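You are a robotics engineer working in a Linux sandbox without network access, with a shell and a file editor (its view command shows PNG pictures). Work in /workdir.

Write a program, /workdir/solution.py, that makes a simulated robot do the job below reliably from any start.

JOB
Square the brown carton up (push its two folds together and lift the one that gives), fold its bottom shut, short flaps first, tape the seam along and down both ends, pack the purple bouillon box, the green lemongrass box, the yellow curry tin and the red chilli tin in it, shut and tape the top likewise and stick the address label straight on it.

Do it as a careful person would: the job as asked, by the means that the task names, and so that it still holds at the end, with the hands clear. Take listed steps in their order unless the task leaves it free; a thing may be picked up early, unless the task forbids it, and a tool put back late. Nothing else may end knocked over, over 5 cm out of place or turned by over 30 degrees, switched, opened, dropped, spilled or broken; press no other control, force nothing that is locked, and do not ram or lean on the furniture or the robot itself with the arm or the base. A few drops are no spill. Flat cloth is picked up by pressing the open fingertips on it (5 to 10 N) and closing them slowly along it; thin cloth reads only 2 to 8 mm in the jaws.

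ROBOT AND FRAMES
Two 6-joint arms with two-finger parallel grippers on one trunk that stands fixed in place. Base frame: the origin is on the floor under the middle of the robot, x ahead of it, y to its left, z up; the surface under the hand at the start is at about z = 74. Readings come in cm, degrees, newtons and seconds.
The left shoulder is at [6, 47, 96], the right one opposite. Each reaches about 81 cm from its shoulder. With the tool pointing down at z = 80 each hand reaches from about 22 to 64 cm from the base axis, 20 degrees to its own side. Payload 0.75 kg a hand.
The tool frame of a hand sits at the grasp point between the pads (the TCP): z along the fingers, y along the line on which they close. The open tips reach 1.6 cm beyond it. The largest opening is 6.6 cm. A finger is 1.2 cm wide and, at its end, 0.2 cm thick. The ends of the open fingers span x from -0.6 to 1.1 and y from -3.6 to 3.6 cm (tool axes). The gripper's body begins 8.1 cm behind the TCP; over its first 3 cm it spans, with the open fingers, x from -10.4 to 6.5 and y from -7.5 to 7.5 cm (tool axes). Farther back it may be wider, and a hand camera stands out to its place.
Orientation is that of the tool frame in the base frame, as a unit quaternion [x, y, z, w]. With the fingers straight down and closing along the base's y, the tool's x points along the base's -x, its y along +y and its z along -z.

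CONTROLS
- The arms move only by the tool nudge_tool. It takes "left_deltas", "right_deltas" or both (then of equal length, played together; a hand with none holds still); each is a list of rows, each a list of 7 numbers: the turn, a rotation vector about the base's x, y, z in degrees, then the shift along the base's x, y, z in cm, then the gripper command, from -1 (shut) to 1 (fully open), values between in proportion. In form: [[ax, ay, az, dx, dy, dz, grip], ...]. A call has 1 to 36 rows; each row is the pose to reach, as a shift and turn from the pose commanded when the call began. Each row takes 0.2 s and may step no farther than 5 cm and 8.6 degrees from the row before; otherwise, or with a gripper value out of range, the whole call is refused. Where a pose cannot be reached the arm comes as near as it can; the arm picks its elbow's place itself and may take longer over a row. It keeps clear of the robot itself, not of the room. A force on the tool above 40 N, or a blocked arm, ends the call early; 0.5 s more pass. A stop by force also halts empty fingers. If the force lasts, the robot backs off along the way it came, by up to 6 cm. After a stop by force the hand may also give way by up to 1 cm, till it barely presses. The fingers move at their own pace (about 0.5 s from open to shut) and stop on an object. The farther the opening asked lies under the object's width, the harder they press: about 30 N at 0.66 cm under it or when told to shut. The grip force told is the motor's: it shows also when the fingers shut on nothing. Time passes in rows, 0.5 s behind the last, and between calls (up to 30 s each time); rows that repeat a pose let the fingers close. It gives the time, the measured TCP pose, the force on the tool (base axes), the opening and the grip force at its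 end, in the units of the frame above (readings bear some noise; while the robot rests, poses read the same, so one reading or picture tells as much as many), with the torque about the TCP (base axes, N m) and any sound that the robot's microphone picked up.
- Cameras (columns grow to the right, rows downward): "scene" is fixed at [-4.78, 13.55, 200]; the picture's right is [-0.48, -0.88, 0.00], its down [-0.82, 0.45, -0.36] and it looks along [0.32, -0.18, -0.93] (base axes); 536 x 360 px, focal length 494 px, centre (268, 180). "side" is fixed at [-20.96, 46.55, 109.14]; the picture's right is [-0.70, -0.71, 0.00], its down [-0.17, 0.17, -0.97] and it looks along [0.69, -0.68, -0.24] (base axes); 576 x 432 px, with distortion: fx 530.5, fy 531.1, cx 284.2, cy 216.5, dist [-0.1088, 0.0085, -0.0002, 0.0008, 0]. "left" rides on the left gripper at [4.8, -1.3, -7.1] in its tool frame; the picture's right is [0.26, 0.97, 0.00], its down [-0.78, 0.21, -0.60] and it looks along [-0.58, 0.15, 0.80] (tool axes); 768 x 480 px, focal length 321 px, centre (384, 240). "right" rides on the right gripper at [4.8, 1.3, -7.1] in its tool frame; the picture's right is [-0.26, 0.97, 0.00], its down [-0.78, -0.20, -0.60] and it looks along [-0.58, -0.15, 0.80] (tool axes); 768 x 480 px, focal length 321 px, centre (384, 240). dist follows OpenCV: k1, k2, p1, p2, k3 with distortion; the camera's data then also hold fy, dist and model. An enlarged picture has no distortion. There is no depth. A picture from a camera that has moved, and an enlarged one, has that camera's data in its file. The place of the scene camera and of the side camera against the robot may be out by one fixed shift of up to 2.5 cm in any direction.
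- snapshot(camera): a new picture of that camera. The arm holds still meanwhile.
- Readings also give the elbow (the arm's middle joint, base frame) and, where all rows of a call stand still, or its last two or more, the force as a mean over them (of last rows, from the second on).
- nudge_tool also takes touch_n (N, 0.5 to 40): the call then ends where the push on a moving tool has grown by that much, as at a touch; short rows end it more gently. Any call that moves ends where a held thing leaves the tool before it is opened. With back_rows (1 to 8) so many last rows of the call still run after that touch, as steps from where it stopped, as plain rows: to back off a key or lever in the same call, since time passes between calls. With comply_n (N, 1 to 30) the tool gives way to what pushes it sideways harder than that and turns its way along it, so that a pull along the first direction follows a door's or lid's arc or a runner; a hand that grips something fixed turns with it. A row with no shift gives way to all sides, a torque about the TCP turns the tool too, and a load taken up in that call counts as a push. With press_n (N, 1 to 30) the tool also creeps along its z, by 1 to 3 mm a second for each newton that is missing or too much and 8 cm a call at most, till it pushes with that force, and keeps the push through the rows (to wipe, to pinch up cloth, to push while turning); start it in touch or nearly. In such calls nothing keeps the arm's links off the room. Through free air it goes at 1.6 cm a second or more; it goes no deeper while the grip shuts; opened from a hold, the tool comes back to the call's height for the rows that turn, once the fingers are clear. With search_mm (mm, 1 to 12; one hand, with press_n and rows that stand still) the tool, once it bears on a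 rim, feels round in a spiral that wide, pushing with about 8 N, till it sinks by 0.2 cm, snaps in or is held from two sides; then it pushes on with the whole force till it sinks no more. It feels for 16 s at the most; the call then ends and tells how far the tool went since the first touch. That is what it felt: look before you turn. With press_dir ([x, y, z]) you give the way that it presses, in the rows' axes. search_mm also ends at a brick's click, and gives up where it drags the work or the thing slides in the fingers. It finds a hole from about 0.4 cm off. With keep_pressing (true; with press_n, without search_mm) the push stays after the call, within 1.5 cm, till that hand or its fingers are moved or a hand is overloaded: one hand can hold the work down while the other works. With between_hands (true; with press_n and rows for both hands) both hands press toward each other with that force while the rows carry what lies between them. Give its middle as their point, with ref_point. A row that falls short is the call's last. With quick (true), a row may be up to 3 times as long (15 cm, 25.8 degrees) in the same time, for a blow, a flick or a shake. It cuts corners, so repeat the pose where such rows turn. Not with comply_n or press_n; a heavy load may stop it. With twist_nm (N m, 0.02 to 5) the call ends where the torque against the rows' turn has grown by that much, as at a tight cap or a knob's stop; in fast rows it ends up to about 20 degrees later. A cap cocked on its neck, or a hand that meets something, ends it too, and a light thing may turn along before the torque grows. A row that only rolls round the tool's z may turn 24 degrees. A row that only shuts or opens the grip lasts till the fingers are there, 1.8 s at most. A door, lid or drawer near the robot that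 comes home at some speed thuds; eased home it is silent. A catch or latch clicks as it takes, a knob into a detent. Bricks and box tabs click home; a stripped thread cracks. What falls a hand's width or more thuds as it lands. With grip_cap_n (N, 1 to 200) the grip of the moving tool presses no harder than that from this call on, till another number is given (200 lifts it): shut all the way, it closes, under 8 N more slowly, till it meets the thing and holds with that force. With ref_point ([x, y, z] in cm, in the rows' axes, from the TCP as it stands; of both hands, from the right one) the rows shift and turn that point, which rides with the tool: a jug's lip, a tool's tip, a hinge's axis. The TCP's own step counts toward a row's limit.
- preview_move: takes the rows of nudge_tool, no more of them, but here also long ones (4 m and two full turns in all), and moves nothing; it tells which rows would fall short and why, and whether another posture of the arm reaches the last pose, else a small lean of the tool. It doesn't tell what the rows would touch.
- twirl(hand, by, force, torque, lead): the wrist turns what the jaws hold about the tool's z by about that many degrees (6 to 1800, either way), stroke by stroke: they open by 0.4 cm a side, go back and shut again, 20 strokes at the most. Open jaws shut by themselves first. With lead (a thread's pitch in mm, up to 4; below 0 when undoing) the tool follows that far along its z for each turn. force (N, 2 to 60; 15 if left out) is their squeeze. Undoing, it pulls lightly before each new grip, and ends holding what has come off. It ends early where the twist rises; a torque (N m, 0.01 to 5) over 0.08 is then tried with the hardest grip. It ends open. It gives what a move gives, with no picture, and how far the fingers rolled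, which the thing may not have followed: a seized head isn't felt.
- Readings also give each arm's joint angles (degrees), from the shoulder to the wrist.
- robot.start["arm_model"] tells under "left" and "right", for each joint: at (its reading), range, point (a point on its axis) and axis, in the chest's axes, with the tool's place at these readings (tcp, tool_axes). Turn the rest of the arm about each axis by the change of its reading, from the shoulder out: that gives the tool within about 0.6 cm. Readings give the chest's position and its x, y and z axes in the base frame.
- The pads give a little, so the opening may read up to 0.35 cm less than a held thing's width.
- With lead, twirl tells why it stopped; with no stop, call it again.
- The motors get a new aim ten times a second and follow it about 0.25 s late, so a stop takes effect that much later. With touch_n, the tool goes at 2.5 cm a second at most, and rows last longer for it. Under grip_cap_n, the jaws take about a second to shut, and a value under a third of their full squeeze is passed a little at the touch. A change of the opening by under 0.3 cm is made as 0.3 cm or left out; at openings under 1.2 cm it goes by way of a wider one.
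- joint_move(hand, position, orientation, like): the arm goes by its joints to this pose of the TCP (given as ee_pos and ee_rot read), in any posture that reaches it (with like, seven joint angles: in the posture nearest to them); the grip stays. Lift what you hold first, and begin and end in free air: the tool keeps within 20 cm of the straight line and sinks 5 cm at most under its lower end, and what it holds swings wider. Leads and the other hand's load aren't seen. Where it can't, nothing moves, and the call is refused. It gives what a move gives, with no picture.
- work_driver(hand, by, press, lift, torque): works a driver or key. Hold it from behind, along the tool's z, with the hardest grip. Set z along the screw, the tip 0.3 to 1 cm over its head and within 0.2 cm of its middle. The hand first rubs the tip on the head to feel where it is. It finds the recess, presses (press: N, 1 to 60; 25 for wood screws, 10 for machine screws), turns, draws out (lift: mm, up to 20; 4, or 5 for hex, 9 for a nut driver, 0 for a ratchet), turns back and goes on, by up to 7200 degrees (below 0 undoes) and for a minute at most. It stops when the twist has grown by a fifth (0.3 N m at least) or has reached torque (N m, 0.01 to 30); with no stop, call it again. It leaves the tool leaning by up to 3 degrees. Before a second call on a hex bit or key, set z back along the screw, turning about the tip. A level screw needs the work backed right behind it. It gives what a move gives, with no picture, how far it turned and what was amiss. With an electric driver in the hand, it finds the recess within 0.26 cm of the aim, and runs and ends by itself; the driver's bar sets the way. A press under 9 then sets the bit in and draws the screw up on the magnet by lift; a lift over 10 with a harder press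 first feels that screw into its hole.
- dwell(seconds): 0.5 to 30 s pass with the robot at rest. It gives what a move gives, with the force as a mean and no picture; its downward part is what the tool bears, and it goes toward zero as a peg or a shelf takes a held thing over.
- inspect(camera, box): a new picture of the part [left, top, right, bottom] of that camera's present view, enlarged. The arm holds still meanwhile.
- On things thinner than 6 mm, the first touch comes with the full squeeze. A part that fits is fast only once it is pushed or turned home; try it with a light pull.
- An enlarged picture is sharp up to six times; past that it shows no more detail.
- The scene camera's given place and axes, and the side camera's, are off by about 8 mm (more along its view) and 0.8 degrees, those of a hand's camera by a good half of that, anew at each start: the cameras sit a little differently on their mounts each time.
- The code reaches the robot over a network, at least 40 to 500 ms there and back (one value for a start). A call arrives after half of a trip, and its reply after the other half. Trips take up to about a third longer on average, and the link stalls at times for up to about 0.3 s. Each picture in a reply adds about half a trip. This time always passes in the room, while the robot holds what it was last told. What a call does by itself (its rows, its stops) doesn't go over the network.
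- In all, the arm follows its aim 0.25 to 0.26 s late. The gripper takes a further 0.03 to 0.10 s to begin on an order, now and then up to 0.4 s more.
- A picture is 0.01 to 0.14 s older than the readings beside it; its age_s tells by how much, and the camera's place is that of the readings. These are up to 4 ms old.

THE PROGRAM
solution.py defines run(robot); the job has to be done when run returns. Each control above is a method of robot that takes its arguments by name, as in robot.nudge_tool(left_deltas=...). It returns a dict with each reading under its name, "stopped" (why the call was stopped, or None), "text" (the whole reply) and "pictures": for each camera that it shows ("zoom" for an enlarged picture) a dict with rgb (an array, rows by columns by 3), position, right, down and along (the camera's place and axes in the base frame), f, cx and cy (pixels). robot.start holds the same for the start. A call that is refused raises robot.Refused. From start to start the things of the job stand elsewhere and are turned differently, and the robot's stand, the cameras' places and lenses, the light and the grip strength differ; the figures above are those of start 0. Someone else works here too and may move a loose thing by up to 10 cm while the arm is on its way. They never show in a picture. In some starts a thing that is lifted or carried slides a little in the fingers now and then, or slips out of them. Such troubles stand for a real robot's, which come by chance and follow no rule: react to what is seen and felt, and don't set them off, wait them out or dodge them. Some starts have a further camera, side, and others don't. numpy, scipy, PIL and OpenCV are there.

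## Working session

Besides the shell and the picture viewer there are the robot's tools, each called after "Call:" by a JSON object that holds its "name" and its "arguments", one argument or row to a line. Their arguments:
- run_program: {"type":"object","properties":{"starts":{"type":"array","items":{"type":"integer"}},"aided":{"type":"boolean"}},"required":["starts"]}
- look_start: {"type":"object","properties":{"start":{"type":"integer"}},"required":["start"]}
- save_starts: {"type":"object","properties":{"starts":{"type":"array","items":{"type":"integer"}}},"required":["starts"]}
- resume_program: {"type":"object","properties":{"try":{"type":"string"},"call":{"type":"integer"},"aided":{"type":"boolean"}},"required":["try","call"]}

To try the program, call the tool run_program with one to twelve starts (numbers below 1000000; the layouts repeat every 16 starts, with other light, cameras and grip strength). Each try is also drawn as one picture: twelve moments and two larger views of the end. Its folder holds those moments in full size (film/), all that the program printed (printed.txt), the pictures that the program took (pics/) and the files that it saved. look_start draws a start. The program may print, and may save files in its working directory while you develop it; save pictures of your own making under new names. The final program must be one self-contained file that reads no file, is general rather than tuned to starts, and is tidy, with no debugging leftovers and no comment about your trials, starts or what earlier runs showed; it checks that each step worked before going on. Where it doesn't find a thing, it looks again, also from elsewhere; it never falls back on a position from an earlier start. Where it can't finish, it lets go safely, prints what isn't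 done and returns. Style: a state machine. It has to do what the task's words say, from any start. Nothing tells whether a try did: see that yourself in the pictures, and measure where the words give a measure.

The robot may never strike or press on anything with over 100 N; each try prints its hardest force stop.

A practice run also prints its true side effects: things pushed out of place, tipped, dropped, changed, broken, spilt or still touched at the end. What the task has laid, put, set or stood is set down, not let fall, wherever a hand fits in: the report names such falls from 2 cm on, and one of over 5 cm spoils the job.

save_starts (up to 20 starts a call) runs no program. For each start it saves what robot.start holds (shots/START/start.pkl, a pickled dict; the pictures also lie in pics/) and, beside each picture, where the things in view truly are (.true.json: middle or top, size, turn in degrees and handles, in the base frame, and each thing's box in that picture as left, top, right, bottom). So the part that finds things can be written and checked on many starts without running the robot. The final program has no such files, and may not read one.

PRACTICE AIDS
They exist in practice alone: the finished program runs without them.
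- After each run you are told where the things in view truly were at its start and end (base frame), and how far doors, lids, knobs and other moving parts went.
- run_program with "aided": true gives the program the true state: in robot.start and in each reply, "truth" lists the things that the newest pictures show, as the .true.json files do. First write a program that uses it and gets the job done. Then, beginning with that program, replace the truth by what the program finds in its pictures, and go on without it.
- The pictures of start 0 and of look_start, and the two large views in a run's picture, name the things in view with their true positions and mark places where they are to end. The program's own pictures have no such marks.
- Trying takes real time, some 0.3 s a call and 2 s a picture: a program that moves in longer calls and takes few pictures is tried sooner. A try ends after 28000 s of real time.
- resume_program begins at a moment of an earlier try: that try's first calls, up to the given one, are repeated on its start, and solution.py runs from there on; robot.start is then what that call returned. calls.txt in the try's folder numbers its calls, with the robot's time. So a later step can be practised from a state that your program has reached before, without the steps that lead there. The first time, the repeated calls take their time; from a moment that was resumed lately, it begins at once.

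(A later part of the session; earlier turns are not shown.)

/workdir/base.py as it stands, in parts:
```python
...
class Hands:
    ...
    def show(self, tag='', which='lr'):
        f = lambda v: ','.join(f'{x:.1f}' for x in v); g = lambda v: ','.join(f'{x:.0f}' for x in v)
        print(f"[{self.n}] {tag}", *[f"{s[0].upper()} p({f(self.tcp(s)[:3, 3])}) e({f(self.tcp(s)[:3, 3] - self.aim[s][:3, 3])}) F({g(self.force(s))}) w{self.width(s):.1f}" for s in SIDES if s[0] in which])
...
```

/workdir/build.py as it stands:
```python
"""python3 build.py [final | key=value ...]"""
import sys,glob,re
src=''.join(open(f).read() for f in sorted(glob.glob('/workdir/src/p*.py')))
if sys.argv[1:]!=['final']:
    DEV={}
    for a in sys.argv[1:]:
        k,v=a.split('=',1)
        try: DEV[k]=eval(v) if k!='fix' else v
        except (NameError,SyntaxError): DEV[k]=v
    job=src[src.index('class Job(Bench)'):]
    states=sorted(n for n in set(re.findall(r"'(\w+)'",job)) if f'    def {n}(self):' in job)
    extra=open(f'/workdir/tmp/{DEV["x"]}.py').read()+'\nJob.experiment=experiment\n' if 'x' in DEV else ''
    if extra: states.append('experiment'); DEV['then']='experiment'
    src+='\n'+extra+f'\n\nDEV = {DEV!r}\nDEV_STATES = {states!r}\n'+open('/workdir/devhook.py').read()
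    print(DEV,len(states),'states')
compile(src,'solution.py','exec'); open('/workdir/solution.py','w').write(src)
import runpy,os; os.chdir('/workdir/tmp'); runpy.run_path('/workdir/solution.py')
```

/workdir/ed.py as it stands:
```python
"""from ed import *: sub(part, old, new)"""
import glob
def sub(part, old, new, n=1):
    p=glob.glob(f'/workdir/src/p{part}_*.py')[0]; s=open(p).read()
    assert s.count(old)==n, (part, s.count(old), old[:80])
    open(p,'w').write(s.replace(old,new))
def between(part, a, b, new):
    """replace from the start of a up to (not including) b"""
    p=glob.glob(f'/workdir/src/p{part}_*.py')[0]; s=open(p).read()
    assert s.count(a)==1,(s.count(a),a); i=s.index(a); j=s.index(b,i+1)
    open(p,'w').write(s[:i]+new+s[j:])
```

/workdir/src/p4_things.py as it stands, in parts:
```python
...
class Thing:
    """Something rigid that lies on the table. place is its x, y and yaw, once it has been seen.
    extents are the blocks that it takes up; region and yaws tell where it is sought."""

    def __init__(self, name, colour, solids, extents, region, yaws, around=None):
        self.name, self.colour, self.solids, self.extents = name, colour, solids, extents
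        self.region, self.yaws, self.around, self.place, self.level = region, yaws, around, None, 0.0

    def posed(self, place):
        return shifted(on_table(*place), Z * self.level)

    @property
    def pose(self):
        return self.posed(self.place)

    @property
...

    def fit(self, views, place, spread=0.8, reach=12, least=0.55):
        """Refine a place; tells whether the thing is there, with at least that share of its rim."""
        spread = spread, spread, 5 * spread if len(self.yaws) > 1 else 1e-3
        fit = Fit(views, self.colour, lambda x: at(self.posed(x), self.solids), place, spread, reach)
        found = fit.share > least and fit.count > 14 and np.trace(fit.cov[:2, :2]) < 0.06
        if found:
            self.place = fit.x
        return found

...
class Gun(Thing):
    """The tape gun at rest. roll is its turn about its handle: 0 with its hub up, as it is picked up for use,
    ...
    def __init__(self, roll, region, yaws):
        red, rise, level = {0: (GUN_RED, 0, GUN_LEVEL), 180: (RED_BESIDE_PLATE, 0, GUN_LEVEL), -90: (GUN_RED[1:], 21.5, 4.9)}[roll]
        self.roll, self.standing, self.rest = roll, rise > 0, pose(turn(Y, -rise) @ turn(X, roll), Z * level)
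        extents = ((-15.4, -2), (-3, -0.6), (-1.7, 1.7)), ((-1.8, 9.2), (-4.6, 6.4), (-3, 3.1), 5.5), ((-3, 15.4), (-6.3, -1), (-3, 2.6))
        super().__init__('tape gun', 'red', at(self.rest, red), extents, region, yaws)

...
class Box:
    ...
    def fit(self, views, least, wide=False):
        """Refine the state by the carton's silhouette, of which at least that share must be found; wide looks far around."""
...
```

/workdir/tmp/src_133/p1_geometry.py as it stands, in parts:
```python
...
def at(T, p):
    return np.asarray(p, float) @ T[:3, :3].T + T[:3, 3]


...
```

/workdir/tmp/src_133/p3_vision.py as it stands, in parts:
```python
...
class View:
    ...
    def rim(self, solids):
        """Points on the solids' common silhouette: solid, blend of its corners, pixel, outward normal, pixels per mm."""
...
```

```bash
cd /workdir && cat src/p5_bench.py
```

```text
# ----------------------------------------------------------------- the bench

class Bench:
    """What is known of the table: finds the things and moves the goods about."""

    def __init__(self, robot):
        self.hands = Hands(robot)
        self.eyes = Eyes(self.hands)
        self.left, self.right = self.hands.arms
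        self.goods, self.flat, self.gun, self.label = new_things()
        self.packed, self.failed, self.box = [], [], None
        self.edge, self.border, self.work = None, None, None
        self.put_back, self.leeway = None, 0.35

    @property
    def loose(self):
        return [good for good in self.goods if good not in self.packed]

    def note(self, thing):
        self.hands.obstacles[thing.name] = thing.blocks()

    def park(self, *arms):
        for arm in arms:
            if np.abs(arm.reading - PARKED).max() > 5:
                arm.travel(PARKED + arm.offset)

    def peek(self, arm, target, sides):
        """A hand camera's picture of a point, from one of the offsets in sides."""
        poses = [arm.look_pose(target + side, target, heading(a) + Z / 5) for side in sides for a in range(0, 360, 30)]
        poses = [T for T in poses if self.hands.allows(arm, [T], room=3)]
        if not poses:
            raise Trouble('no place to look from')
        arm.goto([arm.choose(poses, lambda T: [T])])
        return self.eyes.hand(arm)

    def views(self, region, arms):
        """Pictures of a region: from the scene camera, again with the free arms out of its way, then from their cameras."""
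        yield self.eyes.scene()
        self.park(*arms)
        yield self.eyes.scene()
        x0, x1, y0, y1 = region
        for y in np.interp((0.5, 0.2, 0.8), (0, 1), (y0, y1)):
            target = V((x0 + x1) / 2, y, TABLE)
            arm = min(arms, key=lambda arm: norm(arm.shoulder - target))
            yield self.peek(arm, target, [unit((arm.shoulder - target) * (1, 1, 0)) * d + Z * 38 for d in (10, 18, 26)])
            self.park(arm)

    def confirm(self, thing, view, place):
        """Measure a thing that a picture suggests at a place."""
        if place is None:
            return False
        close = view if view.arm else self.eyes.scene(at(thing.posed(place), thing.solids))
        if thing.fit([close], place, 1.0):
            self.note(thing)
            return True
        return False

    def locate(self, things, arms):
        missing = list(things)
        for view in self.views(np.array([t.region for t in things]).mean(0), arms):
            missing = [t for t in missing if not self.confirm(t, view, t.seek(view))]
            if not missing:
                return
        raise Trouble('did not find the ' + ' and the '.join(t.name for t in missing))

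    def sight(self, thing, arm):
        """A last look with the hand that is about to take a thing. A box that was shifted along its length
        still matches at its sides, so more of its rim must be found."""
        views, how = [self.eyes.hand(arm)], (thing.place, 0.6, 10, 0.68 if thing in self.goods and not thing.round else 0.55)
        if not (thing.fit(views, *how) or thing.fit(views + [self.eyes.scene(thing.points)], *how)):
            raise Trouble(f'the {thing.name} is not where it was')
        self.note(thing)

    def see_box(self, *arms, needed=True):
        """Fit the carton to the scene camera's picture and to those of the given hands; gives the pictures."""
        views = [self.eyes.scene(self.box.points)] + [self.eyes.hand(arm) for arm in arms]
        found = self.box.fit(views, 0.68 if needed else 0.58)
        if needed and not (found or self.box.fit([self.eyes.scene()] + views, 0.55, wide=True)):
            raise Trouble('the carton does not look as it should')
        self.note(self.box)
        return views

    # Moving the goods

    def grasps(self, good, arm, place, kinds, blocks=None):
        """The grasps (tool poses in the thing's frame) by which an arm can take a good at a place, but none that has failed twice."""
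        for kind in kinds:
            for side in good.sides(20):
                K = good.grasp(side, *kind)
                T = on_table(*place) @ K
                if sum(a is arm and (gap(T, F) < (1.5, 30)).all() for a, F in self.failed) < 2 and self.can_hold(good, arm, T, blocks):
                    yield K

    def can_hold(self, good, arm, T, blocks=None):
        return self.hands.allows(arm, [shifted(T, Z * 6), T], blocks or self.hands.blocks([good.name]), good.width + 1.7, self.leeway)

    def packing_grasps(self, good, place, blocks=None):
        return self.grasps(good, self.right, place, [(30, 0), (18, 0)] if good.round else [(8, 0.7), (0, 2), (14, 0)], blocks)

    def moving_grasps(self, good, arm, place, blocks=None):
        kinds = [(15, 0), (30, 0), (-15, 0), (-28, 0)] if good.round else [(0, 0), (15, 0), (0, 2), (28, 1), (-15, 0), (0, 0, 14), (0, 0, -14)]
        return self.grasps(good, arm, place, kinds, blocks)

    def packable(self, good, place, blocks=None):
        return next(self.packing_grasps(good, place, blocks), None) is not None

    def later_blocks(self):
        """What will stand on the table, apart from the goods, while the carton is packed."""
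        box = self.box
        if not (box and box.upright):
            box = Box(self.work + Y, 90, True)
            box.flaps[[FRONT, BACK]] = -28
        return box.blocks() + self.gun.blocks() + self.label.blocks()

    def gettable(self, good, place):
        blocks = self.later_blocks()
        return self.packable(good, place, blocks) or next(self.moving_grasps(good, self.left, place, blocks), None) is not None

    def free_places(self, good, keep_clear):
        """Places on the table with room for a good, the nearest first."""
        blocks, places = self.hands.blocks([good.name]), []
        for x in np.arange(self.edge + 2.5, 60, 1.5):
            for y in np.arange(-30, 22, 1.5):
                for yaw in [0] if good.round else range(0, 180, 15):
                    hull = at(on_table(x, y, yaw), good.hull[good.hull[:, 2] == 0] + Z)
                    if hull[:, 0].min() > self.edge - 0.5 and hull[:, 0].max() < 62 and hull[:, 1].max() < self.border:
                        room = min(distance(blocks, hull).min(), distance(keep_clear, hull).min() + 1.2)
                        if room > 1.5:
                            places.append((norm(good.place[:2] - (x, y)) - 2.5 * min(room, 4), x, y, yaw))
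        return [V(*place[1:]) for place in sorted(places)]

    def plan_move(self, good, keep_clear, suits):
        """Arm, grasp and goal for moving a good to a place that suits, or None."""
        grasps = [(arm, K) for arm in self.hands.arms for K in self.moving_grasps(good, arm, good.place)]
        places = self.free_places(good, keep_clear) if grasps else []
        for spare, place in [(spare, place) for spare in (0.7, 0.2) for place in places]:
            if all(suits(place + spare * d) for d in (Y, X, -Y, -X, 0)):
                for arm, K in grasps:
                    for yaw in sorted(good.sides(40), key=lambda yaw: abs(wrap(place[2] + yaw - good.place[2]))):
                        if self.can_hold(good, arm, on_table(*place + (0, 0, yaw)) @ K):
                            return arm, K, place + (0, 0, yaw)
        return None

    def take(self, good, arm, K):
        other = self.left if arm is self.right else self.right
        self.park(other)
        arm.grip(min(OPEN, good.width + 1.7), hold=0)
        arm.goto([shifted(good.pose @ K, Z * 6), good.pose @ K])
        arm.move(shifted(good.pose @ K, Z * 4.5))
        self.sight(good, arm)
        T = good.pose @ K
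        arm.move(shifted(T, Z * 4))
        arm.settle(shifted(T, Z * 4))
        self.failed.append((arm, T))
        for z in (1.3, 0):
            lag = arm.lag[2]
            arm.shift(Z * (T[2, 3] + z - arm.pose[2, 3]), cm=1.0, loaded=True)
            if arm.lag[2] < min(lag, 0) - 0.75 and arm.pose[2, 3] - T[2, 3] > 1:
                raise Trouble(f'the hand has met something over the {good.name}')
        arm.grip(0, hold=3, grip_cap_n=22 if good.round else 12)
        if abs(arm.width - good.width) > 0.8:
            raise Trouble(f'missed the {good.name}')
        self.failed.clear()
        K = inv(good.pose) @ arm.pose
        arm.held, origin = at(inv(K), good.hull), good.place
        self.put_back = lambda: self.set_down(good, arm, K, origin)
        del self.hands.obstacles[good.name]
        arm.shift(Z * 6, cm=2, carrying=True)

    def check_grip(self, good, arm):
        if abs(arm.width - good.width) > 0.8:
            self.put_back = None
            raise Trouble(f'lost the {good.name}')

    def release(self, good, arm):
        self.put_back, arm.held = None, np.zeros((0, 3))
        arm.grip(min(OPEN, good.width + 0.8), grip_cap_n=200)

    def set_down(self, good, arm, K, place):
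        self.check_grip(good, arm)
        T = on_table(*place) @ K
        arm.goto([shifted(T, Z * 6), T])
        self.check_grip(good, arm)
        arm.move([shifted(T, Z * 1.5), shifted(T, Z * 0.7), T], cm=1.5, loaded=True, carrying=True)
        self.release(good, arm)
        good.place = place
        self.note(good)
        arm.shift(Z * 7, loaded=True)

    def move_good(self, good, arm, K, place):
        self.take(good, arm, K)
        self.set_down(good, arm, K, place)
        self.park(arm)

    def move_aside(self, good, keep_clear):
        """Take a good out of the way, to a place from which it can be packed later."""
        later = self.later_blocks() + self.hands.blocks([good.name, 'carton'])
        plan = good is self.loose[0] and self.plan_move(good, keep_clear, lambda place: self.packable(good, place, later))
        plan = plan or self.plan_move(good, keep_clear, lambda place: self.gettable(good, place))
        if plan:
            self.move_good(good, *plan)
        return bool(plan)

    def bring_in_reach(self, good):
        """Move a good to where the right hand can take it, or else one that blocks this: aside, or first into that hand's reach.
        Failing that, slide the carton away from it."""
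        keep_clear = self.box.blocks()
        hand_over = lambda good: self.plan_move(good, keep_clear, lambda place: self.packable(good, place))
        for blockers in (group for n in range(4) for group in combinations(self.loose[1:], n)):
            for other in blockers:
                del self.hands.obstacles[other.name]
            plan = hand_over(good)
            for other in blockers:
                self.note(other)
            if not plan:
                continue
            if not blockers:
                return self.move_good(good, *plan)
            wanted = [block(on_table(*place), (-7.5, 7.5), (-6, 6), (0, 5)) for place in (plan[2], good.place)]
            if any(self.move_aside(other, keep_clear + wanted) for other in blockers):
                return None
            for other in blockers:
                plan = not self.packable(other, other.place) and hand_over(other)
                if plan:
                    return self.move_good(other, *plan)
        goal = self.box_place_away_from(good)
        if norm(goal[:2] - self.box.state[:2]) > 2.5:
            return self.slide_box(goal)
        self.no_plan(f'no way to get at the {good.name}')

    def box_place_away_from(self, good):
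        others, now = self.hands.blocks(['carton']), self.box.state[:3]
        foot = lambda place: at(on_table(*place), grid((-11.5, 11.5), (-8, 8), (1, 1), (9, 7, 1)))
        way = lambda place: np.vstack([foot(now + (place - now) * t) for t in (0.5, 1)])
        places = [self.work + (x, y, a) for x in range(-4, 7, 2) for y in range(-10, 1, 2) for a in (-20, -10, 0, 10)]
        free = [place for place in places if foot(place)[:, 0].min() > self.edge - 1 and distance(others, way(place)).min() > 1]
        return max([now] + free, key=lambda place: min(distance(good.blocks(), foot(place)).min(), 10) - norm(place - now) / 20)

    def no_plan(self, why):
        """Give up for now; the next attempt makes do with less room round the hand."""
        self.leeway = max(0.0, self.leeway - 0.2)
        raise Trouble(why)
```

```bash
cd /workdir && sed -n 1,106p src/p6_job.py; echo ......; sed -n 455,512p src/p6_job.py; echo ......; sed -n 605,742p src/p6_job.py
```

```text
# ------------------------------------------------------------------- the job

TASKS = ('square the carton', 'fold its bottom', 'tape its bottom', 'pack the goods', 'fold its top', 'tape its top', 'stick the label on')
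PINCH_U, SCOOP_TILT, SCOOP_DEPTH, TUBE, BENT = 13.0, 50, 2.3, 25.2, 7
GUN_ANGLE, RESCUES, PATIENCE = 41, 4, 22
CLASP = V(11.35 - 3.3 * sind(40), 3.3 * cosd(40) - 7.85, 0)


class Job(Bench):
    """Each state is a method that does one step, checks it and names the next state."""

    # Where to go on after trouble in a state, if not in the same one.
    AFTER_TROUBLE = dict(calibrate='survey', stand_up='make_room', square='make_room', long_flaps='short_flaps',
                         fetch_gun='find_gun', hang_gun='find_gun', tape='find_gun', return_gun='find_gun', check_tape='hold_shut')

    def __init__(self, robot):
        super().__init__(robot)
        self.done, self.depth, self.gun_home, self.gun_grip, self.sag = 0, None, None, None, None
        self.taped, self.rescues = False, 0

    def run(self, state='survey'):
        effort = {}
        while state:
            stage = state, self.done, len(self.packed)
            effort[stage] = effort.get(stage, 0) + 1
            if effort[stage] > PATIENCE:
                self.let_go()
                break
            try:
                state = getattr(self, state)()
            except (Trouble, self.hands.robot.Refused) as trouble:
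                print(f'{state}: {trouble}')
                effort[stage] += 3
                self.let_go()
                state = self.AFTER_TROUBLE.get(state, state)
        left_over = TASKS[self.done:] + ('put the gun back',) * (self.gun_home is not None)
        print(f'Not done: {", ".join(left_over)}.' if left_over else 'The carton is packed, taped and labelled.')

    def let_go(self):
        """Put down what is held, open the hands and take them away; each part is tried whatever the others do."""
        def clear(arm):
            arm.held = np.zeros((0, 3))
            arm.goal = arm.pose
            arm.grip(min(OPEN, arm.width + 2.5), grip_cap_n=200)
            if self.hands.room(arm, arm.q) < 3 or arm.tip[2] < TABLE + 15:
                back = shifted(arm.goal, -4 * arm.goal[:3, 2])
                arm.move([back, shifted(back, Z * 6)], cm=1.5, loaded=True)
        put_back, self.put_back = self.put_back, None
        for step in [put_back] * bool(put_back) + [lambda: clear(self.right), lambda: clear(self.left),
                                                   lambda: self.park(self.right), lambda: self.park(self.left)]:
            try:
                step()
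            except (Trouble, self.hands.robot.Refused) as trouble:
                print(f'while letting go: {trouble}')

    # Looking round

    def survey(self):
        self.eyes.forget()
        self.hands.obstacles = {'unseen': [block(np.eye(4), (19, 85), (-100, 100), (0, 84))]}
        self.park(self.left, self.right)
        for view in self.views(self.flat.region, self.hands.arms):
            place = self.flat.seek(view)
            if place is not None:
                self.eyes.errors[30:] = place
                if self.eyes.calibrate(view if view.arm else self.eyes.scene(at(on_table(*place), FLAT_CARTON), 9), FLAT_CARTON):
                    return 'calibrate'
        raise Trouble('did not find the flat carton')

    def calibrate(self):
        """Picture the carton from widely different postures, which shows each joint's offset."""
        middle, rng = at(on_table(*self.eyes.errors[30:]), (7.5, 0, 0)), self.hands.rng
        for arm in self.hands.arms:
            postures = []
            while len(postures) < 40:
                eye = middle + rng.uniform((max(-24, 21 - middle[0]), -25, 22), (14, 25, 38)) + Y * 8 * arm.sign
                T = arm.look_pose(eye, middle + rng.normal(0, (4, 4, 0)), heading(rng.uniform(0, 360)) + Z * rng.uniform(-0.3, 0.5))
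                postures += [q for q in arm.postures(T) if arm.margin(q) > 8 and abs(q[3]) < 120 and self.hands.room(arm, q) > 5][:1]
            spread, chosen = np.array(postures) * (1, 1, 1, 0.6, 1, 0.3), [0]
            while len(chosen) < 9:
                chosen.append(int(np.linalg.norm(spread[:, None] - spread[chosen], axis=2).min(1).argmax()))
            fitted = 0
            while chosen:
                k = min(chosen, key=lambda k: np.abs(postures[k] - arm.q).sum())
                chosen.remove(k)
                arm.travel(postures[k])
                self.hands.call('dwell', seconds=0.5)
                fitted += self.eyes.calibrate(self.eyes.hand(arm, balance=True), FLAT_CARTON)
            self.park(arm)
            if fitted < 6:
                raise Trouble(f'the {arm.side} camera\'s pictures of the carton do not agree')
        return 'take_stock'

    def take_stock(self):
        for things in ([self.flat], self.goods + [self.label], [self.gun]):
            self.locate(things, self.hands.arms)
        del self.hands.obstacles['unseen']
        self.edge = min(thing.points[:, 0].min() for thing in self.goods + [self.flat])
        self.border = min(22, max(good.points[:, 1].max() for good in self.goods) + 2.5)
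        self.work = V(np.clip(self.edge + 11.5, 40, 41), -14.5, -46)
        return 'make_room'

    # Squaring the carton

......
        self.box.flaps[:], self.box.known = 90, {FRONT, RIGHT, BACK, LEFT}

    # Taping

    def gun_lift(self, home):
        """From the grip on the lying gun's handle: up, half round so that the camera is below, and tilted out."""
        arm, box = self.right, self.box
        grip, R = home[:3, 3], home[:3, :3]
        aside = at(box.pose, (19, -3, box.top + 22))
        first, last = bearing(grip - arm.shoulder), bearing(aside - arm.shoulder)
        above = lambda t: arm.shoulder + heading(first + t * (last - first)) * 38 + Z * 21
        path = [pose(R, grip + (above(0) - grip) * (1 - cosd(a), 1 - cosd(a), sind(a))) for a in (20, 40, 60, 90)]
        total = (box.state[2] - 90 - bearing(R[:, 0])) % 360 - 360 * (wrap(bearing(R[:, 0]) - first) < 0)
        path += [pose(turn(Z, total * k / 4) @ R, above(k / 8)) for k in range(1, 5)]
        return path + [pose(box.pose[:3, :3] @ aim(tilt(Y, 55), -Y), aside)]

    def fetch_gun(self):
        """Lift the gun by its handle, so that it hangs nose down."""
        arm, gun, self.taped = self.right, self.gun, False
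        self.locate([gun], [arm])
        grip = lambda T, twist: T @ pose(aim(-Z, heading(twist)), HANDLE + Z * (GUN_LEVEL + 0.1))
        path = lambda twist: [shifted(grip(gun.pose, twist), Z * 9), grip(gun.pose, twist)] + self.gun_lift(grip(gun.pose, twist))
        twist = max(range(-16, 17, 2), key=lambda twist: min(arm.plan(path(twist))[0], 4) - abs(twist) / 10)
        arm.grip(OPEN, hold=0)
        arm.goto(path(twist))
        self.sight(gun, arm)
        arm.move(grip(gun.pose, twist), cm=1.5)
        arm.grip(0, grip_cap_n=200)
        if not 1.4 < arm.width < 3:
            raise Trouble('missed the gun\'s handle')
        if self.gun_home is None:
            self.gun_home = grip(gun.pose, twist)
        self.gun_grip, self.put_back = pose(aim(V(cosd(GUN_ANGLE), 0, -sind(GUN_ANGLE)), X), HANDLE - Z * 0.4), self.lay_gun
        arm.move(path(twist)[2:], deg=8, loaded=True, carrying=True)
        del self.hands.obstacles[gun.name]
        return 'hang_gun'

    def hang_gun(self):
        """Measure how the gun hangs; in a lighter grip, swivel it to the angle at which the arm reaches both ends of the carton."""
        arm, wrist = self.right, pose(p=-HAND * Z)
        show = self.with_gun(17, 2.5, 3)
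        for swivels in range(3):
            arm.move(show, cm=2.5, deg=4, hold=3, loaded=True, carrying=True)
            if not self.see_gun(range(-30, 57, 2)):
                raise Trouble('cannot see how the gun hangs')
            miss = np.degrees(np.arccos(self.gun_grip[0, 2])) - GUN_ANGLE
            if abs(miss) < 5 or swivels == 2:
                break
            arm.grip(0, grip_cap_n=6)
            arm.move(show @ wrist @ pose(turn(Y, 15 * np.sign(miss) - 2)) @ inv(wrist), deg=3, hold=3, loaded=True, carrying=True)
            arm.grip(0, grip_cap_n=200)
            self.gun_grip = self.gun_grip @ pose(turn(Y, miss))
        self.sag = np.zeros(3)
        self.roll((17, 2.5, 3), cm=1.5)
        self.see_gun()
        return 'tape'

    def with_gun(self, x, z, lean, push=0.0):
......
        left.move(way(camera)[2::-1], loaded=True)
        return 'return_gun'

    @property
    def gun_bed(self):
        """The pose in which the gun lay when it was taken."""
        return on_table(*place_of(self.gun_home @ pose(np.diag([1, -1, -1]), HANDLE * (-1, 1, 0))))

    def lay_gun(self):
        """Set the gun's nose on the table where it lay, and lower the handle."""
        arm, home = self.right, self.gun_home
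        if arm.width < 1.4:
            raise Trouble('the gun has slipped from the hand')
        x = at(inv(self.box.pose), at(arm.pose @ inv(self.gun_grip), ROLLER))[0]
        out = min(4, 46 - norm((home[:3, 3] - arm.shoulder)[:2]))
        lay = [shifted(home, home[:3, 0] * s + Z * (z - 3)) for s, z in
               ((out, 26), (out, 19.5), (out - 3.4, 16.3), (out - 6.5, 12), ((out - 6.5) / 2, 7.3), (0, 3.2))]
        over = [self.with_gun(max(x, -11), 4, 25 * (x < 0)), self.with_gun(max(x, 0), 4, 0), self.with_gun(14, 4, 0)]
        arm.move(over + self.gun_lift(home)[-2:2:-1] + lay[:1], deg=8, loaded=True, carrying=True)
        arm.move(lay[1:], cm=1.5, loaded=True, carrying=True)
        arm.held = np.zeros((0, 3))
        arm.grip(OPEN)
        arm.shift(Z * 11, loaded=True)
        self.gun.place = place_of(self.gun_bed)
        self.note(self.gun)

    def return_gun(self):
        self.park(self.left)
        self.put_back = None
        self.lay_gun()
        return 'find_gun'

    def find_gun(self):
        """Check that the gun is back in its place; if it has fallen, see where and how it lies, and rescue it."""
        self.park(self.left, self.right)
        guns = [Gun(roll, (20, 72, -68, -2), range(-180, 180, 4)) for roll in (0, 180, -90)]
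        for view in self.views(guns[0].region, [self.right]) if self.gun_home is not None else ():
            lying = max(guns[:2], key=lambda gun: gun.match(view))
            gun = next((gun for gun in (lying, guns[2]) if self.confirm(gun, view, gun.seek(view))), None)
            if gun is None:
                continue
            if gun.roll == 0 and (gap(gun.pose, self.gun_bed) < (3.5, 15)).all():
                self.gun.place, self.gun_home = gun.place, None
            elif self.rescues < RESCUES:
                self.rescues += 1
                self.rescue_gun(gun)
                return 'find_gun'
            break
        return 'check_tape' if self.taped else 'hold_shut'

    def rescue_gun(self, gun):
        """Lift the gun by the end of its handle, so that it hangs, and lay it in its place: with its hub up if the arm can turn it so,
        else the other way up for a second go. If it stood on its edge, tip it over there."""
        arm, bed = self.right, self.gun_bed
        high = arm.shoulder + unit((bed[:3, 3] - arm.shoulder) * (1, 1, 0)) * 38 + Z * 21

        def approach(roll, x, twist, lean, camera):
            p = at(gun.rest, V(x, HANDLE[1], 0))
            grip = gun.pose @ pose(turn(X, roll) @ aim(tilt(X, lean), camera * heading(twist)), V(*p[:2], max(p[2], 2.5)))
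            return [shifted(grip, Z * 7), grip]

        def path(flip, hold, short, skew, round_about):
            (over, grip), x, camera = approach(*hold), hold[1], hold[-1]
            nose = lambda a, z: V(15.4 - short * a / 72, HANDLE[1], z)
            lay = [bed @ pose(turn(Z, skew)) @ pose(aim(tilt(X, b), camera * flip * X), nose(a, z) + turn(Y, a) @ V(x - 15.4, 0, GUN_LEVEL))
                   for a, z, b in ((72, 5, 35), (72, 0, 35), (55, 0, 25), (38, 0, 10), (20, 0, 0), (0, 0.2, -10))]
            if gun.standing:
                lay[-1] = pose(turn(bed[:3, 0], 45 * flip) @ lay[-1][:3, :3], lay[-1][:3, 3] + Z * 1.5)
            R, p, yaw = grip[:3, :3], grip[:3, 3], wrap(bearing(lay[0][:3, 1]) - bearing(grip[:3, 1]))
            yaw -= 360 * np.sign(yaw) * round_about
            lift = [pose(R, p + (high - p) * (1 - cosd(a), 1 - cosd(a), sind(a))) for a in (20, 40, 60)]
            swing = [pose(turn(Z, yaw * t) @ aim(-Z, R[:, 0]), high) for t in np.linspace(0, 1, 7)]
            return [over, grip] + lift + swing + lay

        def free(way, *parts):
            """The hand may go farther to the side of the table than elsewhere, as far as the gun's own place was free."""
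            blocks, hand = self.hands.blocks([gun.name]) + list(parts), np.vstack([at(T, arm.shapes[5]) for T in way])
            return (distance(blocks + FURNITURE[:2] + arm.base, hand).min() > 0.35
                    and self.hands.allows(arm, way, blocks, 5, min(-2.5, bed[1, 3] - 8 + SIDE)))
        self.see_box()
        holds = product((0, 20, -20, 40, -40), (-13.3, -11, -8.5), (0, 14, -14), (0, 20, -20, 40, -40, 55), (1, -1))
        holds = [hold for hold in holds if free(approach(*hold), *gun.blocks()[1:])]
        plans = product((-1, 1) if gun.roll == 180 else (1, -1), holds[:40], (0, 8), (0, 9, -9), (0, 1))
        how = next((how for how in plans if free(path(*how))), None)
        if how is None:
            raise Trouble('no way to get at the fallen gun')
        arm.grip(5, hold=0)
        arm.goto(path(*how))
        self.sight(gun, arm)
        way = path(*how)
        arm.move(way[1], cm=1.5)
        arm.grip(0, grip_cap_n=200)
        if not 1.4 < arm.width < 3.8:
            raise Trouble('missed the gun\'s handle')
        self.put_back = lambda: arm.move(way[-6:], cm=1.5, loaded=True, carrying=True)
        arm.move(way[2:-5], cm=2, loaded=True, carrying=True)
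        self.put_back()
        self.put_back = None
        arm.grip(5)
        arm.shift(Z * 11, loaded=True)
        self.gun.place = place_of(bed)
        self.note(self.gun)

    def check_tape(self):
        box = self.box
        self.see_box()
        self.centre_box()
        seam = at(box.pose, [(x, y, box.top) for x in np.arange(-10.5, 11, 0.5) for y in (-0.7, 0.7)])
        aside = box.pose[:3, 1] * 4.7
        shares = [coverage(self.eyes.scene(box.points), seam, aside)]
        self.hands.move({}, {arm: OPEN for arm in self.hands.arms}, hold=0)
        for arm in self.hands.arms:
            end = at(box.pose, [(-11.35 * arm.sign, y, box.top - z) for z in (0.8, 1.6, 2.4, 3.2) for y in (-0.7, 0.7)])
            sides = [box.pose[:3, :3] @ V(-x * arm.sign, y, 14) for x in (11, 16) for y in (-6, 0, 6)]
            shares.append(coverage(self.peek(arm, end.mean(0), sides), end, aside))
            self.park(arm)
        if None in shares or shares[0] < 0.93 or min(shares) < 0.85:
            raise Trouble('the tape does not cover the seam and both ends')
        self.done = 6 if box.upright else 3
        return 'stick_label' if box.upright else 'turn_over'

    def hold_shut(self):
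        """After trouble with the shutting or the taping: press the long flaps down again."""
        box, left = self.box, self.left
        box.known = {LEFT, RIGHT}
        self.see_box()
        self.centre_box()
        press = lambda x, z: box.pose @ tip_pose(aim(tilt(X, 45), -X), V(x, 0, box.top + z))
        left.grip(OPEN, hold=0)
        left.goto([press(-5, 8), press(-6.3, -3)])
        left.move([press(-5, 0.5), press(-6.3, -3)], cm=1, hold=3, loaded=True)
        self.check_shut()
        self.see_box(left)
        return 'fetch_gun'

    # Turning over and packing

    def turn_over(self):
```

```bash
cd /workdir && cp -r src tmp/src_135 && python3 - <<'EOF'
from ed import *
sub(4,'''    extents are the blocks that it takes up; region and yaws tell where it is sought."""

    def __init__(self, name, colour, solids, extents, region, yaws, around=None):
        self.name, self.colour, self.solids, self.extents = name, colour, solids, extents
        self.region, self.yaws, self.around, self.place, self.level = region, yaws, around, None, 0.0
''','''    extents are the blocks that it takes up; region and yaws tell where it is sought; least is the share of its rim that must show."""

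    def __init__(self, name, colour, solids, extents, region, yaws, around=None, least=0.55):
        self.name, self.colour, self.solids, self.extents, self.least = name, colour, solids, extents, least
        self.region, self.yaws, self.around, self.place, self.level = region, yaws, around, None, 0.0
''')
sub(4,'''    def fit(self, views, place, spread=0.8, reach=12, least=0.55):
        """Refine a place; tells whether the thing is there, with at least that share of its rim."""''','''    def fit(self, views, place, spread=0.8, reach=12, more=0.0):
        """Refine a place; tells whether the thing is there, with that much more of its rim than the least."""''')
sub(4,'found = fit.share > least and fit.count > 14 and','found = fit.share > self.least + more and fit.count > 14 and')
sub(4,"super().__init__('tape gun', 'red', at(self.rest, red), extents, region, yaws)","super().__init__('tape gun', 'red', at(self.rest, red), extents, region, yaws, least=0.3 if self.standing else 0.55)")
sub(5,"0.68 if thing in self.goods and not thing.round else 0.55)","0.13 * (thing in self.goods and not thing.round))")
sub(6,"Gun(roll, (20, 72, -68, -2)","Gun(roll, (20, 78, -68, -2)")
EOF
grep -n "\.fit(" src/*.py; cat tmp/withfix.sh; cat tmp/fixture.py
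```

```text
src/p5_bench.py:55:        if thing.fit([close], place, 1.0):
src/p5_bench.py:72:        if not (thing.fit(views, *how) or thing.fit(views + [self.eyes.scene(thing.points)], *how)):
src/p5_bench.py:79:        found = self.box.fit(views, 0.68 if needed else 0.58)
src/p5_bench.py:80:        if needed and not (found or self.box.fit([self.eyes.scene()] + views, 0.55, wide=True)):
src/p6_job.py:862:        good.fit([view], place)
src/p6_job.py:927:        if not label.fit([self.eyes.scene(box.points)], place_of(box.pose @ pose(p=3 * Y)), 2.0, 25):
#!/bin/bash
cd /workdir; python3 build.py "$@"; python3 - <<'PY'
s=open('solution.py').read(); assert s.count('\n\nDEV = ')==1
open('solution.py','w').write(s.replace('\n\nDEV = ','\n'+open('tmp/fixture.py').read()+'\n\nDEV = '))
PY
python3 -c "import ast;ast.parse(open('/workdir/solution.py').read())"

# ---- test fixture (development only): let the gun go once, at one of several places on its way
_lay, _tape = Job.lay_gun, Job.tape
def lay_gun(self):
    if not hasattr(self, 'dropped') and self.right.width > 1.4:
        self.dropped, arm, home = True, self.right, self.gun_home
        k = int(self.label.place[1] * 10) % 4
        over = [self.with_gun(-11, 4, 25), self.with_gun(0, 4, 0), self.with_gun(14, 4, 0)]
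        arm.move(over + self.gun_lift(home)[-2:2:-1][:k + 1], deg=8, loaded=True, carrying=True)
        arm.grip(OPEN, hold=8)
        raise Trouble(f'TEST DROP {k}')
    self.dropped = True
    _lay(self)
def tape(self):
    if not hasattr(self, 'dropped') and int(self.label.place[0] * 10) % 2 and self.label.place[0] < 99:
        self.dropped, self.put_back = True, None
        self.roll((15.2, 0, 0), cm=1.5, deg=4)
        self.right.grip(OPEN, hold=8)
        raise Trouble('TEST DROP at the right wall')
    return _tape(self)
Job.lay_gun, Job.tape = lay_gun, tape
```

```bash
cd /workdir && tmp/withfix.sh stop=turn_over
```

```text
{'stop': 'turn_over'} 20 states
```

Call:
{"name": "run_program", "arguments": {
  "starts": [89,70],
  "aided": true
}}

```text
start 89: the program ran to its end; ended at 545 s after 477 calls; force stops 0; side effects: none; picture: runs/135_start89/film.png
truly, at the start (base frame, cm): brown carton middle [48.3, -12.5, 74.2], turned -102.0 degrees; purple bouillon box middle [27.0, -9.3, 75.6], turned -124.0 degrees; brown carton inside top [43.9, -11.6, 81.8], turned -102.0 degrees; green lemongrass box middle [29.4, 8.9, 75.7], turned 153.0 degrees; yellow curry tin middle [44.8, 7.2, 75.9], turned -115.0 degrees; red chilli tin middle [36.9, 17.5, 75.8], turned 82.0 degrees; address label middle [56.7, 9.0, 81.5], turned -103.0 degrees; brown carton back bottom flap middle [36.5, -25.3, 75.1], turned to 0.0 degrees (shut 90.0, open 0.0); brown carton front bottom flap middle [39.6, -10.6, 74.2], turned to 0.0 degrees (shut 90.0, open 0.0); brown carton left bottom flap middle [40.7, -7.3, 74.8], turned to 0.0 degrees (shut 90.0, open 0.0); brown carton back wall middle [45.2, -27.2, 75.1], turned to 178.0 degrees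 (shut 90.0, open 0.0); brown carton right bottom flap middle [36.1, -28.8, 74.4], turned to -0.0 degrees (shut 90.0, open 0.0); brown carton left wall middle [49.0, -9.1, 74.8], turned to 2.0 degrees (shut 90.0, open 0.0); brown carton right wall middle [44.4, -30.6, 74.4], turned to 2.0 degrees (shut 90.0, open 0.0); brown carton back top flap middle [53.9, -29.0, 75.1], turned to 0.0 degrees (shut 90.0, open 0.0); brown carton front top flap middle [57.0, -14.3, 74.2], turned to 0.0 degrees (shut 90.0, open 0.0)
truly, at the end (base frame, cm): brown carton middle [32.2, -17.8, 86.6], turned -46.0 degrees; purple bouillon box middle [28.0, 18.1, 75.6], turned 180.0 degrees; brown carton inside top [37.7, -12.4, 91.1], turned -46.0 degrees; green lemongrass box middle [29.4, 8.9, 75.7], turned 153.0 degrees; yellow curry tin middle [44.8, 7.2, 75.9], turned -115.0 degrees; red chilli tin middle [36.9, 17.5, 75.8], turned 82.0 degrees; address label middle [56.7, 9.0, 81.5], turned -103.0 degrees; wooden leg middle [36.1, -68.2, 78.0], turned -90.0 degrees; wooden leg middle [36.1, -73.8, 78.0], turned -90.0 degrees; wooden leg middle [36.1, -79.4, 78.0], turned -90.0 degrees; thumb nut middle [29.1, -66.3, 74.6], turned -90.0 degrees; thumb nut middle [29.1, -71.9, 74.6], turned -90.0 degrees; wooden leg middle [36.1, -85.0, 78.0], turned -90.0 degrees; thumb nut middle [29.1, -77.5, 74.6], turned -90.0 degrees; green dip pot middle [26.2, 52.2, 75.8], turned -90.0 degrees; snuffer lid middle [27.1, -85.4, 75.1], turned -90.0 degrees
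truly, parts that move: brown carton back bottom flap turns from 90 (shut) to 0 (open) degrees: 0 at the start, -27.7 to 90.4 on the way, 53.4 at the end; brown carton front bottom flap turns from 90 (shut) to 0 (open) degrees: 0 at the start, -1.5 to 90.3 on the way, 53.3 at the end; brown carton left bottom flap turns from 90 (shut) to 0 (open) degrees: 0 at the start, 0 to 151.1 on the way, 90.7 at the end; brown carton back wall turns from 90 (shut) to 0 (open) degrees: 178 at the start, 45 to 178 on the way, 92.6 at the end; brown carton right bottom flap turns from 90 (shut) to 0 (open) degrees: -0 at the start, -0.4 to 156.6 on the way, 94.7 at the end; brown carton left wall turns from 90 (shut) to 0 (open) degrees: 2 at the start, 2 to 135 on the way, 87.4 at the end; brown carton right wall turns from 90 (shut) to 0 (open) degrees: 2 at the start, 2 to 135 on the way, 87.4 at the end; brown carton back top flap turns from 90 (shut) to 0 (open) degrees: 0 at the start, -0.3 to 1.5 on the way, -0 at the end
tape: TEST DROP at the right wall
find_gun: no way to get at the fallen gun
find_gun: no way to get at the fallen gun
find_gun: no way to get at the fallen gun
find_gun: no way to get at the fallen gun
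fetch_gun: did not find the tape gun
fetch_gun: did not find the tape gun
fetch_gun: did not find the tape gun
fetch_gun: did not find the tape gun
fetch_gun: did not find the tape gun
fetch_gun: did not find the tape gun
Not done: tape its bottom, pack the goods, fold its top, tape its top, stick the label on, put the gun back.

start 70: the program ran to its end; ended at 560 s after 325 calls; force stops 0; side effects: none; picture: runs/135_start70/film.png
truly, at the start (base frame, cm): purple bouillon box middle [31.8, 18.1, 75.6], turned 37.0 degrees; brown carton inside top [33.2, -4.1, 81.8], turned -102.0 degrees; green lemongrass box middle [44.8, 26.2, 75.7], turned -152.0 degrees; yellow curry tin middle [45.3, 13.7, 75.9], turned 52.0 degrees; red chilli tin middle [55.3, 8.2, 75.8], turned 130.0 degrees; address label middle [60.6, 20.3, 81.5], turned -89.0 degrees; label feeder middle [63.2, 20.3, 77.7], turned -89.0 degrees; black pepper shaker middle [33.4, 41.5, 76.8], turned -90.0 degrees; brown carton back wall middle [34.4, -19.7, 75.1], turned to 178.0 degrees (shut 90.0, open 0.0); brown carton back bottom flap middle [25.7, -17.9, 75.1], turned to 0.0 degrees (shut 90.0, open 0.0); brown carton right wall middle [33.7, -23.2, 74.4], turned to 2.0 degrees (shut 90.0, open 0.0); brown carton front bottom flap middle [28.8, -3.2, 74.2], turned to 0.0 degrees (shut 90.0, open 0.0); brown carton left wall middle [38.2, -1.6, 74.8], turned to 2.0 degrees (shut 90.0, open 0.0); brown carton right bottom flap middle [25.4, -21.4, 74.4], turned to -0.0 degrees (shut 90.0, open 0.0); brown carton left bottom flap middle [29.9, 0.1, 74.8], turned to 0.0 degrees (shut 90.0, open 0.0); brown carton back top flap middle [43.1, -21.5, 75.1], turned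 to 0.0 degrees (shut 90.0, open 0.0)
truly, at the end (base frame, cm): brown carton middle [34.8, -19.5, 86.6], turned -37.0 degrees; purple bouillon box middle [31.8, 18.1, 75.6], turned 37.0 degrees; brown carton inside top [39.3, -13.3, 91.1], turned -37.0 degrees; green lemongrass box middle [44.8, 26.2, 75.7], turned -152.0 degrees; yellow curry tin middle [45.3, 13.7, 75.9], turned 52.0 degrees; red chilli tin middle [55.4, 8.4, 75.8], turned 133.0 degrees; address label middle [60.6, 20.3, 81.5], turned -89.0 degrees; wooden leg middle [36.1, -69.4, 78.0], turned -90.0 degrees; wooden leg middle [36.1, -63.8, 78.0], turned -90.0 degrees; wooden leg middle [36.1, -75.0, 78.0], turned -90.0 degrees; wooden leg middle [36.1, -58.2, 78.0], turned -90.0 degrees; green dip pot middle [26.2, 62.2, 75.8], turned -90.0 degrees; thumb nut middle [29.1, -67.5, 74.6], turned -90.0 degrees; thumb nut middle [29.1, -61.9, 74.6], turned -90.0 degrees; broth cup lid middle [33.4, 58.0, 75.4], turned -90.0 degrees; thumb nut middle [35.6, -80.7, 74.6], turned -90.0 degrees
truly, parts that move: brown carton back wall turns from 90 (shut) to 0 (open) degrees: 178 at the start, 45 to 178 on the way, 92.6 at the end; brown carton back bottom flap turns from 90 (shut) to 0 (open) degrees: 0 at the start, -28.2 to 90.5 on the way, 90.5 at the end; brown carton right wall turns from 90 (shut) to 0 (open) degrees: 2 at the start, 2 to 135 on the way, 87.4 at the end; brown carton front bottom flap turns from 90 (shut) to 0 (open) degrees: 0 at the start, -0.8 to 90.4 on the way, 90.4 at the end; brown carton left wall turns from 90 (shut) to 0 (open) degrees: 2 at the start, 2 to 135 on the way, 87.4 at the end; brown carton right bottom flap turns from 90 (shut) to 0 (open) degrees: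 -0 at the start, -0.1 to 159 on the way, 96.5 at the end; brown carton left bottom flap turns from 90 (shut) to 0 (open) degrees: 0 at the start, 0 to 157.2 on the way, 93.5 at the end; brown carton back top flap turns from 90 (shut) to 0 (open) degrees: 0 at the start, -1.7 to 1.6 on the way, 1.1 at the end
tape: TEST DROP at the right wall
```

View /workdir/runs/135_start89/film.png

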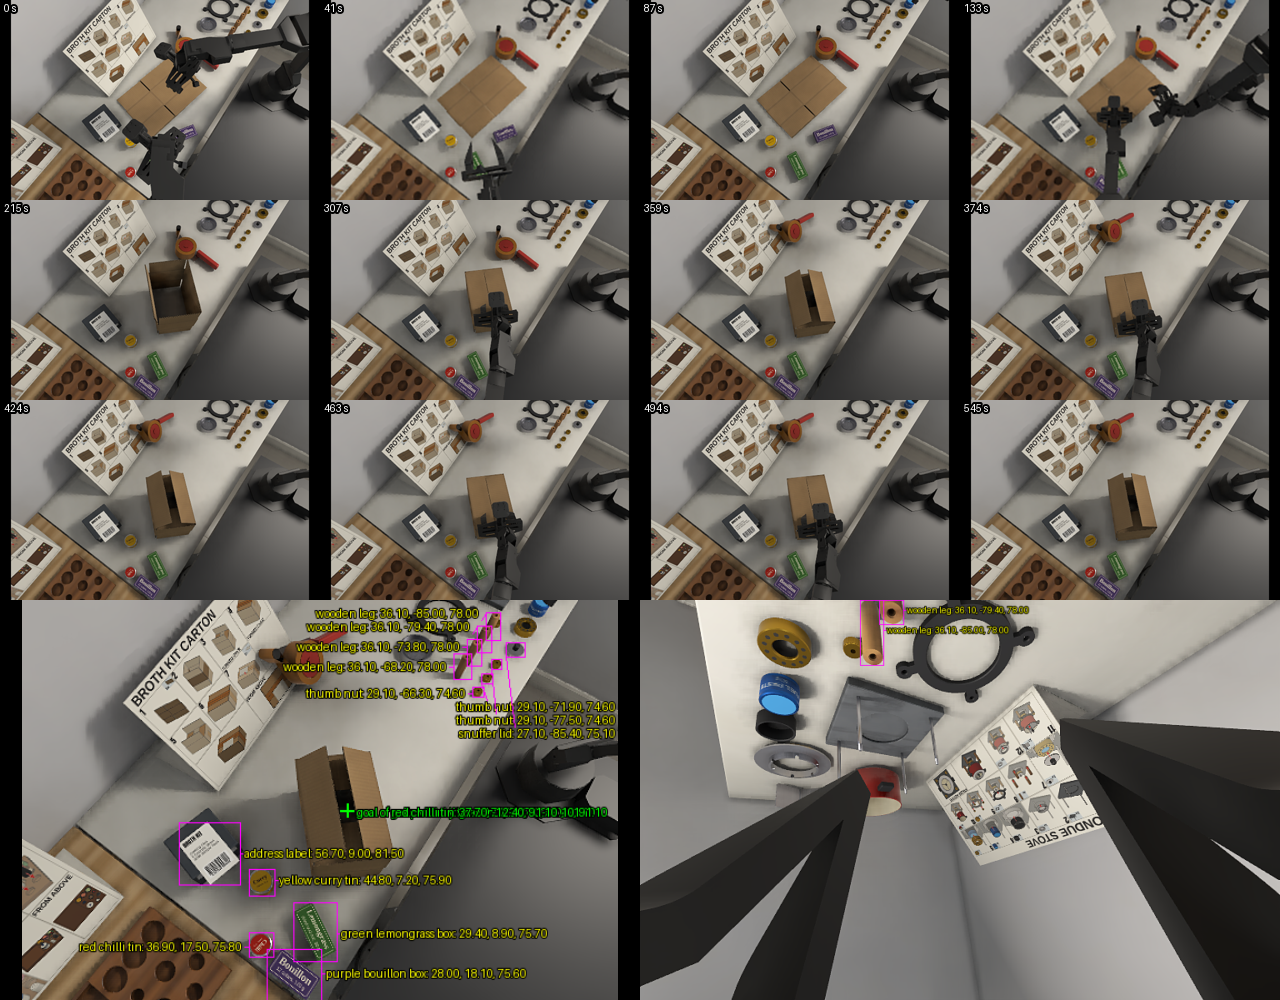

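```bash
cd /workdir && grep '^!!\|^==\|STOP' runs/135_start70/log.txt | tail -22; cat tmp/rg.py
```

```text
== calibrate at call 2 t 5 cpu 1
== take_stock at call 62 t 91 cpu 4
== make_room at call 62 t 91 cpu 4
== make_room at call 87 t 118 cpu 7
== stand_up at call 87 t 118 cpu 8
== square at call 122 t 176 cpu 8
== short_flaps at call 140 t 225 cpu 8
== long_flaps at call 171 t 283 cpu 11
== fetch_gun at call 194 t 320 cpu 12
== hang_gun at call 205 t 341 cpu 13
== tape at call 215 t 353 cpu 13
!! tape: TEST DROP at the right wall
== find_gun at call 228 t 371 cpu 13
== find_gun at call 243 t 412 cpu 15
== hold_shut at call 244 t 415 cpu 15
== fetch_gun at call 251 t 425 cpu 16
== hang_gun at call 262 t 446 cpu 16
== tape at call 272 t 458 cpu 17
== return_gun at call 304 t 516 cpu 17
== find_gun at call 311 t 540 cpu 17
== check_tape at call 312 t 542 cpu 18
== turn_over at call 325 t 560 cpu 18
from lib import *
rng=np.random.default_rng(0)
class Done(Exception): pass
def prep(f):
    j=load_job(f); j.see_box=lambda *a,**k: None; j.right.held=np.zeros((0,3))
    def grip(*a,**k):
        j.how=sys._getframe(1).f_locals['how']; raise Done
    j.right.grip=grip; return j
def trial(j,g):
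    t=time.time()
    try: j.rescue_gun(g)
    except Done: return '+',j.how,round(time.time()-t,1)
    except Trouble: return '-',None,round(time.time()-t,1)
for run,roll,place in (('80',180,(50.9,-38,-75)),('77',0,(35,-34.1,-0.3)),('76',180,(37.1,-66.4,177))):
    j=prep(sorted(glob.glob(f'runs/133_start{run}/job_*find_gun.pkl'))[0]); g=Gun(roll,None,[0,1]); g.place=V(*place); print(run,trial(j,g))
for f in sorted(glob.glob('runs/129_*/job_*return_gun.pkl'))[::4]:
    j=prep(f); out=''; ts=[]
    land=j.right.shoulder+unit((j.gun_bed[:3,3]-j.right.shoulder)*(1,1,0))*42
    while len(out)<20:
        g=Gun(rng.choice((0,180,0,180,90,-90)),None,[0,1]); yaw=rng.uniform(-180,180); g.place=np.r_[(land-heading(yaw)*rng.uniform(0,14)+rng.normal(0,5,3))[:2],yaw]
        P=g.points
        if P[:,0].min()<22 or P[:,1].min()<-62 or distance(j.box.blocks(),P).min()<0.3: continue
        r=trial(j,g); out+=r[0]; ts.append(r[2])
        if r[0]=='-': print('   ',g.roll,g.place.round(),'tail',at(g.pose,V(-13.3,0,0))[:2].round())
    print(f[14:16],place_of(j.gun_bed).round(),out,max(ts),flush=True)
```

```bash
cd /workdir && python3 build.py final && (timeout 300 python3 dry.py 2>&1 | tail -15); wc solution.py; grep -n "open(\|pickle\|truth\|DEV\|TEST" solution.py; cp -r src tmp/src_136; python3 -m pyflakes solution.py 2>&1 | head
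```

```text
AttributeError: 'Pic' object has no attribute 'tint'
"""

The above exception was the direct cause of the following exception:

Traceback (most recent call last):
  File "/workdir/dry.py", line 77, in <module>
    for n,(line,notes) in zip(ns,Pool(min(8,os.cpu_count())).map(dry,ns,1) if len(ns)>1 else map(dry,ns)):
                                 ~~~~~~~~~~~~~~~~~~~~~~~~~~~~~~~^^^^^^^^^^
AttributeError: 'Pic' object has no attribute 'tint'
  2216  14398 112599 solution.py
python3.13: No module named pyflakes
```

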